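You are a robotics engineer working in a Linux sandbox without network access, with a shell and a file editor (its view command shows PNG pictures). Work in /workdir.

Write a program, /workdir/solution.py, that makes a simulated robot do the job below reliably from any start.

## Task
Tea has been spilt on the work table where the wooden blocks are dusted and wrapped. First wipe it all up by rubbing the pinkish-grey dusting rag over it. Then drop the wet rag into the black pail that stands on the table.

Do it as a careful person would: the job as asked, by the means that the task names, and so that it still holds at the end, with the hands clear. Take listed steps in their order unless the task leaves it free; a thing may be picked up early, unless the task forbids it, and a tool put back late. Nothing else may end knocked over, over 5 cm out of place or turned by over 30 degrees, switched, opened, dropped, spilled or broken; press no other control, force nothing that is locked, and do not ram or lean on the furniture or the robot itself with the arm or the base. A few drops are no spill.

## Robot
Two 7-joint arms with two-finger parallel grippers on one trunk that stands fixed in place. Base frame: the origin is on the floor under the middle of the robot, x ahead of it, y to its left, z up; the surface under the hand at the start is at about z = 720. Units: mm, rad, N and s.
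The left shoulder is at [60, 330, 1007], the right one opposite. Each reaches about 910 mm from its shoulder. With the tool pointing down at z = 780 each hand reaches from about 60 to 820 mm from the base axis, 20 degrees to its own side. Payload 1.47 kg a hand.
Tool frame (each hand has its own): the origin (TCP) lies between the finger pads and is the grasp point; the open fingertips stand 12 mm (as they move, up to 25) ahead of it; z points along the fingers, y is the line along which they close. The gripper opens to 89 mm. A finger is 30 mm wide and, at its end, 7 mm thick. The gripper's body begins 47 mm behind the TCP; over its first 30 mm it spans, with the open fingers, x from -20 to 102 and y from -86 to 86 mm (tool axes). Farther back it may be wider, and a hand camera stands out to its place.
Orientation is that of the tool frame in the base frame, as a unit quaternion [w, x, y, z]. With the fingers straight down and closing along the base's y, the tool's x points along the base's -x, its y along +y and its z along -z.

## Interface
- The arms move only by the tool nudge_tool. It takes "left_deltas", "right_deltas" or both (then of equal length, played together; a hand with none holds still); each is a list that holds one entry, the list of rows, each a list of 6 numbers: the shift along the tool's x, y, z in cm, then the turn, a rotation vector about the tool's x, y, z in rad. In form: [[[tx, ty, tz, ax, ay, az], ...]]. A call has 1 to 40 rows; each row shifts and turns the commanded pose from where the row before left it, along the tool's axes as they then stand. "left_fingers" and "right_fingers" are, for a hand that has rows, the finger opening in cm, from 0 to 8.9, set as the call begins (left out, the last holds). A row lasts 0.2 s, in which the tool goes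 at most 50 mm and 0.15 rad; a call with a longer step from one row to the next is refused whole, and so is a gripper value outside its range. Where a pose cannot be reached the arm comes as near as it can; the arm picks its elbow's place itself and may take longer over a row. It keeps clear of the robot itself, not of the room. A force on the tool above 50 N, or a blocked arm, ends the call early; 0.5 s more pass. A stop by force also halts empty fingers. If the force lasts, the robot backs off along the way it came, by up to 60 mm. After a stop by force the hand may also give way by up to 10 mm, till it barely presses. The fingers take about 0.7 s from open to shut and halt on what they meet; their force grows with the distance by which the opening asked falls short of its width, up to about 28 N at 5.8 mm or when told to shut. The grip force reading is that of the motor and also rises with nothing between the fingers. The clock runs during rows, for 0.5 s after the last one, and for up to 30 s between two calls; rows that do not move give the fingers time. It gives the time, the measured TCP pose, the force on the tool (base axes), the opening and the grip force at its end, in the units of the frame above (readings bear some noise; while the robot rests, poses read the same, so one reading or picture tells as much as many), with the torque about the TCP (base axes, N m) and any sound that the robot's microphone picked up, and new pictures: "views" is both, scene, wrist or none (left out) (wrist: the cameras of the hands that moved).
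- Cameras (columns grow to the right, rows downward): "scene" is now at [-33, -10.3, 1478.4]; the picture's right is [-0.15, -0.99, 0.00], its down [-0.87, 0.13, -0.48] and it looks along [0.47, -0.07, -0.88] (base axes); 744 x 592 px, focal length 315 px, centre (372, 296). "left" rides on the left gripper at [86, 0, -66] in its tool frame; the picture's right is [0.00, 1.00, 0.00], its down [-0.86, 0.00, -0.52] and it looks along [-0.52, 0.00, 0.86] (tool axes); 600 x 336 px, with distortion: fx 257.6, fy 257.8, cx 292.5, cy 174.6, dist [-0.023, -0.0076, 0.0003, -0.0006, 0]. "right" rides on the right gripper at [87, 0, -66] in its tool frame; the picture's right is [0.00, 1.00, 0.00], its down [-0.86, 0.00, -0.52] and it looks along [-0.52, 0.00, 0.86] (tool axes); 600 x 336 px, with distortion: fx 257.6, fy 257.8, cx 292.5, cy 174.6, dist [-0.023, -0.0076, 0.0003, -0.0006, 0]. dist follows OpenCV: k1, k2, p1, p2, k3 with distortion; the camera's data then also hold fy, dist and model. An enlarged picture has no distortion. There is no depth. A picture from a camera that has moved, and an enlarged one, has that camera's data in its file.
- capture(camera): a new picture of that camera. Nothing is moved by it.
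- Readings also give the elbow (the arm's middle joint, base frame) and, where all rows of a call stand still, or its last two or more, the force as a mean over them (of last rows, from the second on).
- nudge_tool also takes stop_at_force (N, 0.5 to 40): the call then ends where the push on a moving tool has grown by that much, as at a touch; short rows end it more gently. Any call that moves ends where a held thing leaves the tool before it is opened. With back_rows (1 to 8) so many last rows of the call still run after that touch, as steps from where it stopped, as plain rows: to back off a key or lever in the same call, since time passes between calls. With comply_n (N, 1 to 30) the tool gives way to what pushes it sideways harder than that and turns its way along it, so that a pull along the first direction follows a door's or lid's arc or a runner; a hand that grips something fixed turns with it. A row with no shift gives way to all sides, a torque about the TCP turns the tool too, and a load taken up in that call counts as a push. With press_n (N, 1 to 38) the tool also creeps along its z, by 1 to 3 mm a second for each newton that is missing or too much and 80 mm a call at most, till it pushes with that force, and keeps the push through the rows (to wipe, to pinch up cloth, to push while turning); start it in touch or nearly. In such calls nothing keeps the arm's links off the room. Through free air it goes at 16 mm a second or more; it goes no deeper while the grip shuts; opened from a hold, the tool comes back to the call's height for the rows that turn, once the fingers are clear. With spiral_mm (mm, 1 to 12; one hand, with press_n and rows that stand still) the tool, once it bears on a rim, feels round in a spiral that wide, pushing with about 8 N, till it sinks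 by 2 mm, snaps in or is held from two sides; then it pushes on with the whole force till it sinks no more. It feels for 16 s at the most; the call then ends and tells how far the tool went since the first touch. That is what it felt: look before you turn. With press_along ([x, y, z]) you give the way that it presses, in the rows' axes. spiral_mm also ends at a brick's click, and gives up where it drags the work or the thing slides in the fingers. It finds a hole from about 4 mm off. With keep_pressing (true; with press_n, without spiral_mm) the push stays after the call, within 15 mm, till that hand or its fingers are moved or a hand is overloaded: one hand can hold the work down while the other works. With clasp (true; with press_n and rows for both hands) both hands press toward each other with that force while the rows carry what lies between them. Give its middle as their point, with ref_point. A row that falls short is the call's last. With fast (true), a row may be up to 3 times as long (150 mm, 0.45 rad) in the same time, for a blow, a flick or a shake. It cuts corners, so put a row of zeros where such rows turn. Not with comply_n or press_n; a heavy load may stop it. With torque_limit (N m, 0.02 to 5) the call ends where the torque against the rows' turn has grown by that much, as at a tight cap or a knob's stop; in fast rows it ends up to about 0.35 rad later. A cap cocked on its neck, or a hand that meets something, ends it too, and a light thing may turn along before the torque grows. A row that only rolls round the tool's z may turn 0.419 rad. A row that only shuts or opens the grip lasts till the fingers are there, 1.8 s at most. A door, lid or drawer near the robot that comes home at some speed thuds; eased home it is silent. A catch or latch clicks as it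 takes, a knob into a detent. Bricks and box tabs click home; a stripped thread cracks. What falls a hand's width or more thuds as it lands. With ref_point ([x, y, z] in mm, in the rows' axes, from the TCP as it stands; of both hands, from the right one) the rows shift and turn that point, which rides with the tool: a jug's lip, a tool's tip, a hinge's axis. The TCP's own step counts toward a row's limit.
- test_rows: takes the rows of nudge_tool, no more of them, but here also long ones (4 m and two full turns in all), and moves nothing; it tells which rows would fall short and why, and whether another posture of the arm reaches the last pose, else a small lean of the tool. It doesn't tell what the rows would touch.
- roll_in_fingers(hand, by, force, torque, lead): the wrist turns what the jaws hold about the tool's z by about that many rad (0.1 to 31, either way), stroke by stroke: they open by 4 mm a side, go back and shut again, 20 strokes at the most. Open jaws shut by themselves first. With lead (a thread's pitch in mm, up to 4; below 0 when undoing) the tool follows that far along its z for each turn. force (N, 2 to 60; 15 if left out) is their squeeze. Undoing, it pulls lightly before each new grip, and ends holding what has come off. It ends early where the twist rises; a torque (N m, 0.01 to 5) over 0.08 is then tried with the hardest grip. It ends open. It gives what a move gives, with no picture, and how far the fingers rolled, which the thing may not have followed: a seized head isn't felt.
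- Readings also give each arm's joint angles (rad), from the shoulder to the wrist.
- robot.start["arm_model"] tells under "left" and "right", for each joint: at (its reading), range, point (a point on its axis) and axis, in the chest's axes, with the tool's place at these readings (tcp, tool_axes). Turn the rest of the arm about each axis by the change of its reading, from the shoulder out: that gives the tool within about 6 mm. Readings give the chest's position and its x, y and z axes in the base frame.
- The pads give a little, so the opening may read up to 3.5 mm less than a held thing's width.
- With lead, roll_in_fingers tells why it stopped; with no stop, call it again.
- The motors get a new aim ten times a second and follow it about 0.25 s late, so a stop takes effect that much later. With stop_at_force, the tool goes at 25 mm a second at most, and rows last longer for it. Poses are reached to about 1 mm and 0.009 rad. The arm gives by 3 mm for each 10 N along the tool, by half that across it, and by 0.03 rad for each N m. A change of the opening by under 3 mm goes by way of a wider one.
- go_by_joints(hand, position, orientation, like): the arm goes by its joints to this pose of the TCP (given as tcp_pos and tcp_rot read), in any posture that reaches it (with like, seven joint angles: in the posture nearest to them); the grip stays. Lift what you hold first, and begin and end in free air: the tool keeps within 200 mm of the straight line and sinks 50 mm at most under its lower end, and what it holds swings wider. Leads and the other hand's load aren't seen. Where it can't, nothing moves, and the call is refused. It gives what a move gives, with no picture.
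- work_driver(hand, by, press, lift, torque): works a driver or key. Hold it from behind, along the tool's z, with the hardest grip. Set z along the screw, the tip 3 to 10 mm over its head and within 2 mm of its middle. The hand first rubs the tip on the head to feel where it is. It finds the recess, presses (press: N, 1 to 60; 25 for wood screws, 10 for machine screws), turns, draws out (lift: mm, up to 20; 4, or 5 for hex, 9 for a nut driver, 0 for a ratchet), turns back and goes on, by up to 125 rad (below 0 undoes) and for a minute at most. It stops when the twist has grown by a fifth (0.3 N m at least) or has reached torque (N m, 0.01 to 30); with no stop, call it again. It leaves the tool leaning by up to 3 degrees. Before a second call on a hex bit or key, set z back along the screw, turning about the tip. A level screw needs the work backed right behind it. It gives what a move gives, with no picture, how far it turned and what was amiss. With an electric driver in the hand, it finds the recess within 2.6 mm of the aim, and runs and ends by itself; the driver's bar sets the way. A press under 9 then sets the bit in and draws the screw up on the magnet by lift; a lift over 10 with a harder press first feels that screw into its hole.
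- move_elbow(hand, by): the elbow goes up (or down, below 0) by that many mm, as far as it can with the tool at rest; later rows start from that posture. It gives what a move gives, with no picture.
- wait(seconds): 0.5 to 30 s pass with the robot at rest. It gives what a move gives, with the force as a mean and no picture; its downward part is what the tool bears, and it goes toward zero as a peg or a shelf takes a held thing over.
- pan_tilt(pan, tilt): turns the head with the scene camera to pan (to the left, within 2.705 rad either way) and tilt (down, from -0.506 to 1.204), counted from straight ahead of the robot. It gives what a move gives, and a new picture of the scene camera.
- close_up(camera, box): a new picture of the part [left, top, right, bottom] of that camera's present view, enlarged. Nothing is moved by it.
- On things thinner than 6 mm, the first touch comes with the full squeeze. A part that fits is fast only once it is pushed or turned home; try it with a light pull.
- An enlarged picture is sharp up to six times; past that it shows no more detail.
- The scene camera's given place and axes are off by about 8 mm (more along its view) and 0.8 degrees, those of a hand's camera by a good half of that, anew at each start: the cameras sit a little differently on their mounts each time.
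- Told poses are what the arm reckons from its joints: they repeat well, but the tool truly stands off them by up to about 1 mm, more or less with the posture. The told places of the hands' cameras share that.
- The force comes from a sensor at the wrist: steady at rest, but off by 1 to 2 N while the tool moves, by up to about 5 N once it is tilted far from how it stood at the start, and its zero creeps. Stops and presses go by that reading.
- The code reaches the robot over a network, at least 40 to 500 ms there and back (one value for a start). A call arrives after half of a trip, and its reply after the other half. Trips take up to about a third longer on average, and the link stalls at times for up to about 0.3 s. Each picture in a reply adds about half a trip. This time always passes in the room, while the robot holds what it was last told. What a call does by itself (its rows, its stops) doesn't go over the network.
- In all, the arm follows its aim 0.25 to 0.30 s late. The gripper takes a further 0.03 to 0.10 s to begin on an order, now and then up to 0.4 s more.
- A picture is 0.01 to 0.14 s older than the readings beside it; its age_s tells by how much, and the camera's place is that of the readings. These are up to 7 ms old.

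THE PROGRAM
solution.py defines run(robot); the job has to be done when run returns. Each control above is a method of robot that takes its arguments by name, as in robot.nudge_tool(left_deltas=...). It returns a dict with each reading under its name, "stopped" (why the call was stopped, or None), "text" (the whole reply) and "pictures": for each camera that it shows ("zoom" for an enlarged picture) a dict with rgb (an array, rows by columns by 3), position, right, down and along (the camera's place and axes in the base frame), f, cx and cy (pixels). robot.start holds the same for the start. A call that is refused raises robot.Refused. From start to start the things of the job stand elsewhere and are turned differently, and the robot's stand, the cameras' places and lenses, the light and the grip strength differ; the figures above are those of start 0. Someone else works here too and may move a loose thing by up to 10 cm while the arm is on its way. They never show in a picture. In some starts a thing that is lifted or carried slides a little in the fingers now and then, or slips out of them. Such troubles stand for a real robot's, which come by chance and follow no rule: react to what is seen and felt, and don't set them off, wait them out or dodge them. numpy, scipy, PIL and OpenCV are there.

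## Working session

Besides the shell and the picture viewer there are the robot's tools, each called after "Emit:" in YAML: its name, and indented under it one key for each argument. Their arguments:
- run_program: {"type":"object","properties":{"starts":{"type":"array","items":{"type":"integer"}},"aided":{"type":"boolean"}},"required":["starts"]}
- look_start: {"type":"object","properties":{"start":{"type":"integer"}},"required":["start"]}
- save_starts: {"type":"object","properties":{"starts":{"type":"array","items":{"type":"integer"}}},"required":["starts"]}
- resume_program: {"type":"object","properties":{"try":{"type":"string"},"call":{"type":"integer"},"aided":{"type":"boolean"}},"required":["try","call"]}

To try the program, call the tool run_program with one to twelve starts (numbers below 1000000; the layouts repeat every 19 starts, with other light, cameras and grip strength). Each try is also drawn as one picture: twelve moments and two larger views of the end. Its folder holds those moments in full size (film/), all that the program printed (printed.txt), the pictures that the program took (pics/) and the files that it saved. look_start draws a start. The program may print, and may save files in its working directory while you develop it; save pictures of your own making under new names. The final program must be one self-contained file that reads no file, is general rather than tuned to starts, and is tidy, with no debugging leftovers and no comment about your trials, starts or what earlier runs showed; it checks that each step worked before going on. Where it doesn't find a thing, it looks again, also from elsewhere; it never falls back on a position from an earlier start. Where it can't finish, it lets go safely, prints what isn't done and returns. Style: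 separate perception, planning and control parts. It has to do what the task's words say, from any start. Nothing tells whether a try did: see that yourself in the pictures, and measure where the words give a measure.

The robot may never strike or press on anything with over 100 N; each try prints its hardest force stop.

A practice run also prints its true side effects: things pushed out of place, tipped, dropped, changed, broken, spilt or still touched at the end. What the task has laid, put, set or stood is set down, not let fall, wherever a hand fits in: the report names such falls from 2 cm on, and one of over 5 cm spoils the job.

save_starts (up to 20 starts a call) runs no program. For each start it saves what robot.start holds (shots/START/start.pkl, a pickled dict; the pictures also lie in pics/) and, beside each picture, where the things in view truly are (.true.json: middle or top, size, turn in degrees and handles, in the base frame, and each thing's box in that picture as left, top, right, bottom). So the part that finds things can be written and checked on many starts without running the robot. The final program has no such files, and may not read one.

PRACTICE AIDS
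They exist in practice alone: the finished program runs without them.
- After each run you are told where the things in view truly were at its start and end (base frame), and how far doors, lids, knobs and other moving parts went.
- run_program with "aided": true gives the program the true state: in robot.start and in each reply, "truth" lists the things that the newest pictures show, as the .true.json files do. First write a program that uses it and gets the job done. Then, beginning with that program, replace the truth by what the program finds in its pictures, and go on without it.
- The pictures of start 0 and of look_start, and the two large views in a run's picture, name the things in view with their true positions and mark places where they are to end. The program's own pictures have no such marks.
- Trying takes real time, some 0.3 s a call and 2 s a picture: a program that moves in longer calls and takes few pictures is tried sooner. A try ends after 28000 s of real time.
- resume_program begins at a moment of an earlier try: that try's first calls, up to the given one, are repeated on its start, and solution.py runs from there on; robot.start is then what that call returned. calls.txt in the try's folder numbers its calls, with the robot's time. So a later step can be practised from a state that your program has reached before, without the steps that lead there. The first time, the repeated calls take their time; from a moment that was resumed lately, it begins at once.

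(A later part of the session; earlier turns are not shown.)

```bash
cd /workdir && sed -n 355,602p solution.py
```

```text
        return True


def cloth_in_pail(picture, pail):
    """The area of pale, warm cloth on the pail's black bottom, seen from above its mouth."""
    bottom = CELL_XY[np.linalg.norm(CELL_XY - pail, axis=-1) < PAIL_FOOT_RADIUS]
    light, red, yellow = tones_at(picture, bottom, TABLE_Z + 2 * RAG_HEIGHT).T
    if not len(light):
        return 0.0
    return area((light > np.median(light) + 0.2) & (red + yellow > 0.06))


# --------------------------------------------------------------------------------------------
# Planning: tool attitudes, the pinch, the rubbing path and routes through the air
# --------------------------------------------------------------------------------------------

HAND_MARGIN = 12.0           # kept between the hand and what stands on the table
SHUT_HALF_WIDTH = 60.0
OPEN_HALF_WIDTH = 86.0
RUB_RADIUS = 12.0            # of the small circles
RUB_SPACING = 18.0           # between the places that the circles pass over
RUB_ADVANCE = 3.5            # of the circles' middle in a row
RUB_TURN = 2 * np.pi / 7     # round the circle in a row
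LEAST_RUB_ROWS = 40


class Reach:
    """An arm's geometry. At yaw 0 the fingers shut along y and the camera rides ahead of them."""

    def __init__(self, start, side):
        model = start["arm_model"][side]
        shoulder, elbow, wrist = (np.array(model["point"][k]) for k in (1, 3, 4))
        tool_z = np.array(model["tool_axes"][2])
        to_tool = np.array(model["tcp"]) - wrist
        self.shoulder = np.array(start["chest position"]) + shoulder
        self.length = np.linalg.norm(elbow - shoulder) + np.linalg.norm(wrist - elbow) - 20
        self.hand_length = abs(to_tool @ tool_z)
        self.hand_offset = np.linalg.norm(np.cross(to_tool, tool_z))
        self.roll_sign = np.sign(np.dot(model["axis"][6], tool_z))
        self.roll_limit = model["range"][6][1] - 0.2

    def bearing(self, place):
        return np.arctan2(place[1] - self.shoulder[1], place[0] - self.shoulder[0])

    def lean(self, place):
        """The least outward lean of the fingers with which the arm reaches a place."""
        out = np.linalg.norm(place[:2] - self.shoulder[:2])
        up = place[2] - self.shoulder[2]
        leans = np.linspace(0.0, 0.8, 161)
        spans = np.hypot(out - self.hand_length * np.sin(leans) - self.hand_offset * np.cos(leans),
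                         up + self.hand_length * np.cos(leans) - self.hand_offset * np.sin(leans))
        return leans[np.argmax(spans <= max(self.length, spans.min()))]

    def attitude(self, place, yaw):
        axis = at_height(heading(self.bearing(place) - np.pi / 2), 0.0)
        return (Rotation.from_rotvec(self.lean(place) * axis)
                * Rotation.from_euler("ZX", [yaw, np.pi]))


def wrap(angle):
    return (angle + np.pi) % (2 * np.pi) - np.pi


def hand_clearance(clearance, places, yaw, half_width):
    """The least clearance under the gripper's body and camera, with the tool at each place."""
    body = [(a, b) for a in (-40, 0, 40) for b in np.linspace(-half_width, half_width, 7)]
    camera = [(a, b) for a in (65, 90, 115) for b in (-25, 0, 25)]
    outline = np.array(body + camera) @ np.array([heading(yaw), heading(yaw + np.pi / 2)])
    return clearance[cell_of(places[:, None] + outline)].min(axis=1)


def plan_pinch(rag, clearance, yaws, reach):
    """Where and at which yaw to pinch: near the rag's middle, with room for the hand."""
    inner = depth(rag.mask)
    places = CELL_XY[inner >= min(14.0, 0.7 * inner.max())]
    off_middle = np.linalg.norm(places - rag.centre, axis=1)
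    lean = reach.lean(at_height(rag.centre, TABLE_Z))
    options = []
    for yaw in yaws:
        room = hand_clearance(clearance, places, yaw, OPEN_HALF_WIDTH)
        uneven = lean * abs(np.sin(yaw - reach.bearing(rag.centre)))
        cost = (off_middle + 3 * np.maximum(0, HAND_MARGIN - room)
                + 3 * abs(yaw - yaws[0]) + 200 * uneven)
        best = np.argmin(cost)
        options.append((cost[best], places[best], yaw, room[best]))
    return min(options, key=lambda option: option[0])[1:]


def plan_rub(region, clearance, yaws, sense):
    """A yaw, and a path of small circles (sense 1 or -1) over a region, with room for the hand."""
    around = grow(region, 2 * RUB_RADIUS + 20)
    wanted = grow(region, RUB_RADIUS)
    options = []
    for yaw in yaws:
        allowed = np.zeros(SHAPE, bool)
        allowed[around] = hand_clearance(clearance, CELL_XY[around], yaw,
                                         SHUT_HALF_WIDTH) > HAND_MARGIN
        missed = area(wanted & ~allowed) / area(wanted)
        if allowed.any():
            options.append((missed + 0.02 * abs(yaw - yaws[0]), yaw, allowed))
    if not options:
        raise Failure("the hand has no room at the tea")
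    _, yaw, allowed = min(options, key=lambda option: option[0])
    middles = resample(short_tour(spread_over(region)), RUB_ADVANCE, LEAST_RUB_ROWS)
    path = middles + RUB_RADIUS * heading(sense * RUB_TURN * np.arange(len(middles)))
    _, (rows, columns) = ndimage.distance_transform_edt(~allowed, return_indices=True)
    return yaw, CELL_XY[rows[cell_of(path)], columns[cell_of(path)]]


def spread_over(region):
    """Evenly spaced places that cover a region; the first is the one nearest to its middle."""
    left = CELL_XY[region]
    left = left[np.argsort(-np.linalg.norm(left - left.mean(axis=0), axis=1))]
    places = []
    while len(left):
        place = left[np.linalg.norm(left - left[0], axis=1) < RUB_SPACING / 2].mean(axis=0)
        places.append(place)
        left = left[np.linalg.norm(left - place, axis=1) > RUB_SPACING * 0.8]
    return np.array(places[::-1])


def short_tour(places):
    """The places in an order, from the first, in which the way between them does not cross."""
    tour = np.array(places)
    shortened = True
    while shortened:
        shortened = False
        for first in range(1, len(tour) - 1):
            before, rest = tour[first - 1], tour[first:]
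            gain = np.linalg.norm(rest[0] - before) - np.linalg.norm(rest - before, axis=1)
            gain[:-1] += (np.linalg.norm(np.diff(rest, axis=0), axis=1)
                          - np.linalg.norm(rest[1:] - rest[0], axis=1))
            if gain.max() > 0.1:
                end = first + np.argmax(gain) + 1
                tour[first:end] = tour[first:end][::-1].copy()
                shortened = True
    return tour


def resample(line, step, least_count):
    lengths = np.r_[0.0, np.cumsum(np.linalg.norm(np.diff(line, axis=0), axis=1))]
    marks = np.linspace(0.0, lengths[-1], max(least_count, int(lengths[-1] / step)))
    return np.stack([np.interp(marks, lengths, axis) for axis in line.T], axis=-1)


def plan_look(xy, z, reach):
    """The place that gives an upright hand's view from xy: nearer where the hand must lean out."""
    places = at_height(xy - np.outer(np.arange(0.0, 200.0, 5.0), heading(reach.bearing(xy))), z)
    sweep = 1.4 * (z - TABLE_Z)    # how far a unit of lean carries the view along the table
    return min(places, key=lambda at: abs(sweep * reach.lean(at) - np.linalg.norm(at[:2] - xy)))


def plan_route(start, goal, pail):
    """Up, across and down: the corners of a way that stays above the things on the table."""
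    line = np.linspace(start[:2], goal[:2], 30)
    over_pail = pail is None or np.linalg.norm(line - pail, axis=1).min() < PAIL_RIM_RADIUS + 80
    height = OVER_PAIL_Z if over_pail else CRUISE_Z
    return [at_height(start[:2], max(start[2], height)),
            at_height(goal[:2], max(goal[2], height)), goal]


# --------------------------------------------------------------------------------------------
# Control: one arm
# --------------------------------------------------------------------------------------------

MOST_ROWS = 40
LONGEST_STEP = 45.0
LONGEST_TURN = 0.14
CARRY_STEP = 30.0
WIDE_OPEN = 88.0
LEAST_WAD = 1.5              # the opening that a firm pinch of cloth leaves
STILL = [0.0] * 6
ELBOW_UP = [0.0, 0.3, 0.0, 1.8, 0.0, 1.5, 0.0]   # joint angles with the wrist's roll in mid-range


class Arm:
    """Moves one hand to places in the base frame and keeps its newest readings."""

    def __init__(self, robot, side):
        self.robot, self.side = robot, side
        self.outward = 1.0 if side == "left" else -1.0
        self.reach = Reach(robot.start, side)
        self.reply = robot.start
        self.holding = False

    def reading(self, name):
        return self.reply[f"{self.side}_{name}"]

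    @property
    def place(self):
        return np.array(self.reading("tcp_pos"), float)

    @property
    def rotation(self):
        return Rotation.from_quat(np.roll(self.reading("tcp_rot"), -1))

    @property
    def yaw(self):
        """The tool's yaw, counted through full turns as the wrist has rolled."""
        _, x, y, _ = self.reading("tcp_rot")
        rough = self.reach.bearing(self.place) - self.roll
        return rough + wrap(2 * np.arctan2(y, x) - rough)

    @property
    def roll(self):
        return self.reach.roll_sign * self.reading("joint angles")[6]

    @property
    def fingertips(self):
        return self.place + self.rotation.apply([0.0, 0.0, 25.0])

    def yaws_at(self, place, preferred=None):
        """The yaws that the wrist can roll to at a place, the nearest to the preferred first."""
        preferred = self.yaw if preferred is None else preferred
        centred = self.yaw + self.roll + self.reach.bearing(place) - self.reach.bearing(self.place)
        rolls = wrap(preferred + np.arange(-12, 12) * np.pi / 12 - centred)
        yaws = centred + rolls[np.abs(rolls) < self.reach.roll_limit]
        return sorted(yaws, key=lambda yaw: abs(wrap(yaw - preferred)) + 0.2 * abs(yaw - self.yaw))

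    def rows_through(self, stops, step):
        """Rows that lead through stops of (place, yaw) within the limits of a row."""
        place, yaw, rotation = self.place, self.yaw, self.rotation
        rows = []
        for goal, goal_yaw in stops:
            count = int(max(np.linalg.norm(goal - place) / step, abs(goal_yaw - yaw) / 0.12)) + 1
            for to, to_yaw in zip(np.linspace(place, goal, count + 1)[1:],
                                  np.linspace(yaw, goal_yaw, count + 1)[1:]):
                turn = (rotation.inv() * self.reach.attitude(to, to_yaw)).as_rotvec()
                parts = int(np.linalg.norm(turn) / LONGEST_TURN) + 1
                for _ in range(parts):
                    shift = rotation.inv().apply(to - place) / parts
                    rows.append(np.r_[shift / 10, turn / parts].tolist())
                    rotation = rotation * Rotation.from_rotvec(turn / parts)
                place, yaw = to, to_yaw
        return rows

    def play(self, rows, opening=None, views=None, **options):
        """Plays rows and tells whether they ran unstopped. A lost grip or blocked arm raises."""
        if opening is not None:
            options[f"{self.side}_fingers"] = opening / 10
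        for first in range(0, len(rows), MOST_ROWS):
            if views and first + MOST_ROWS >= len(rows):
                options["views"] = views
            options[f"{self.side}_deltas"] = [rows[first:first + MOST_ROWS]]
            self.reply = self.robot.nudge_tool(**options)
            if self.holding and self.reading("gripper_width") < LEAST_WAD:
                raise RagLost("the fingers have shut on next to nothing")
            if "blocked" in (self.reply["stopped"] or ""):
```

View /workdir/dev/o.png

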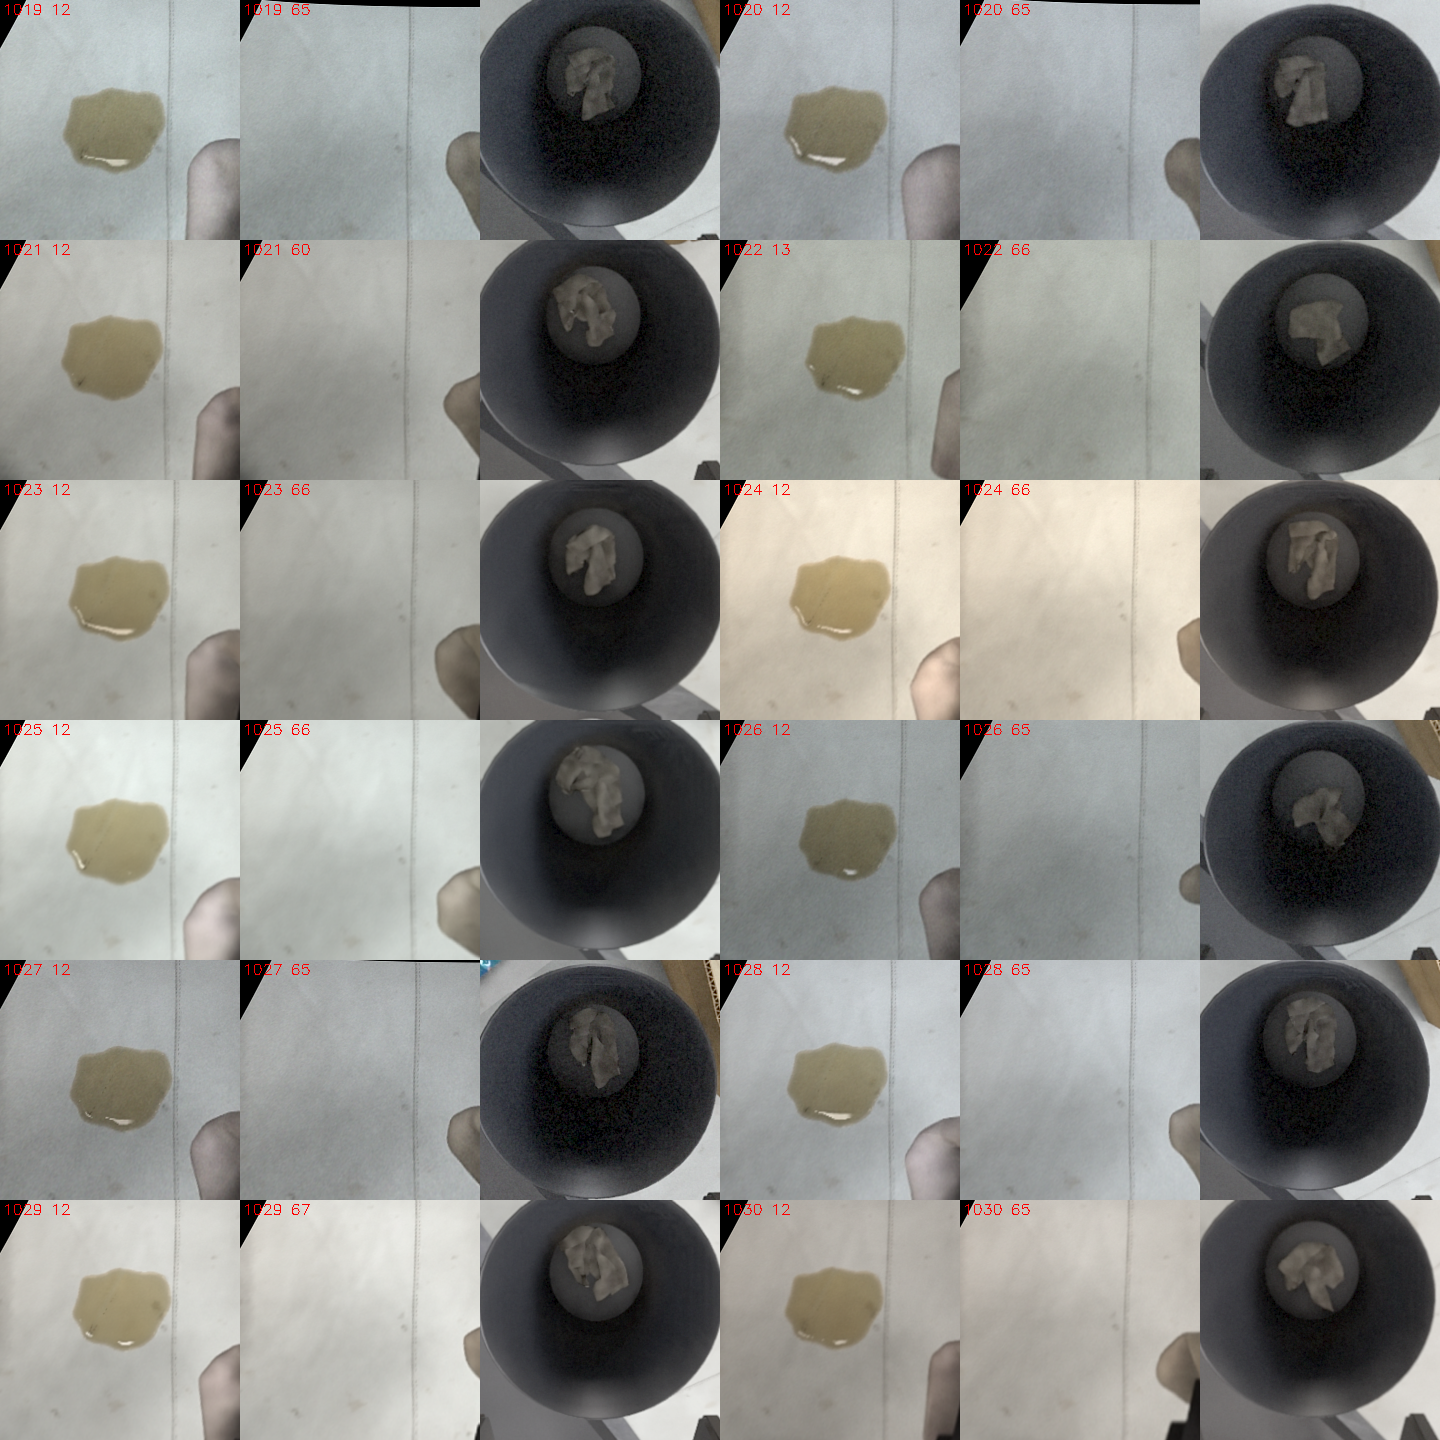

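View /workdir/dev/o2.png

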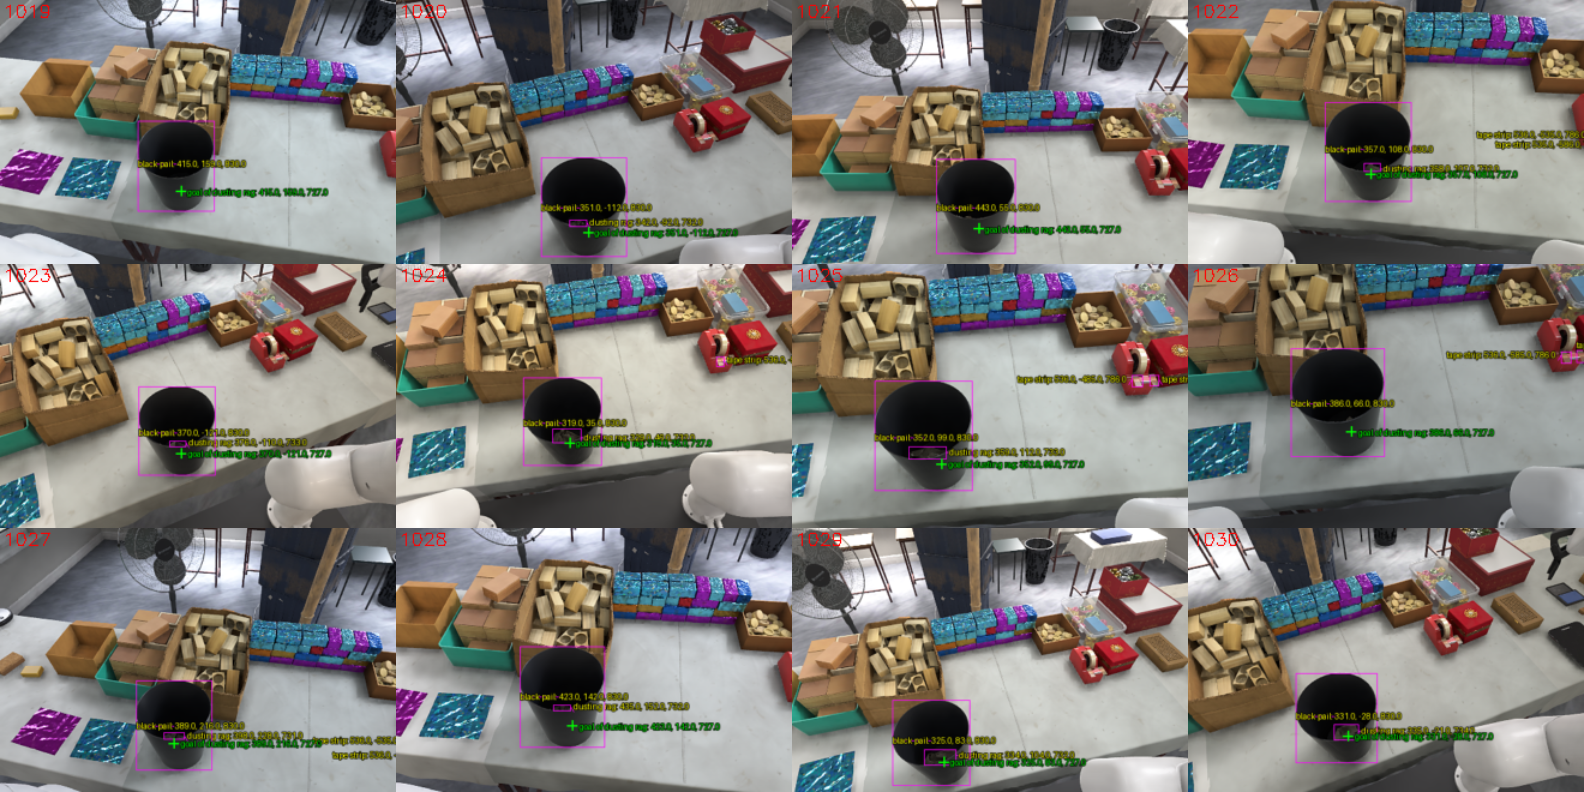

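```bash
cd /workdir && md5sum solution.py && cat runs/015_*/printed.txt runs/016_*/printed.txt | sort | uniq -c; grep -nE "open\(|pickle|truth|imwrite|\.save|\.load" solution.py
```

```text
1582abb7bee746abf7c06fb0679abc96  solution.py
     24 Done: the tea is wiped up and the rag is in the pail.
```

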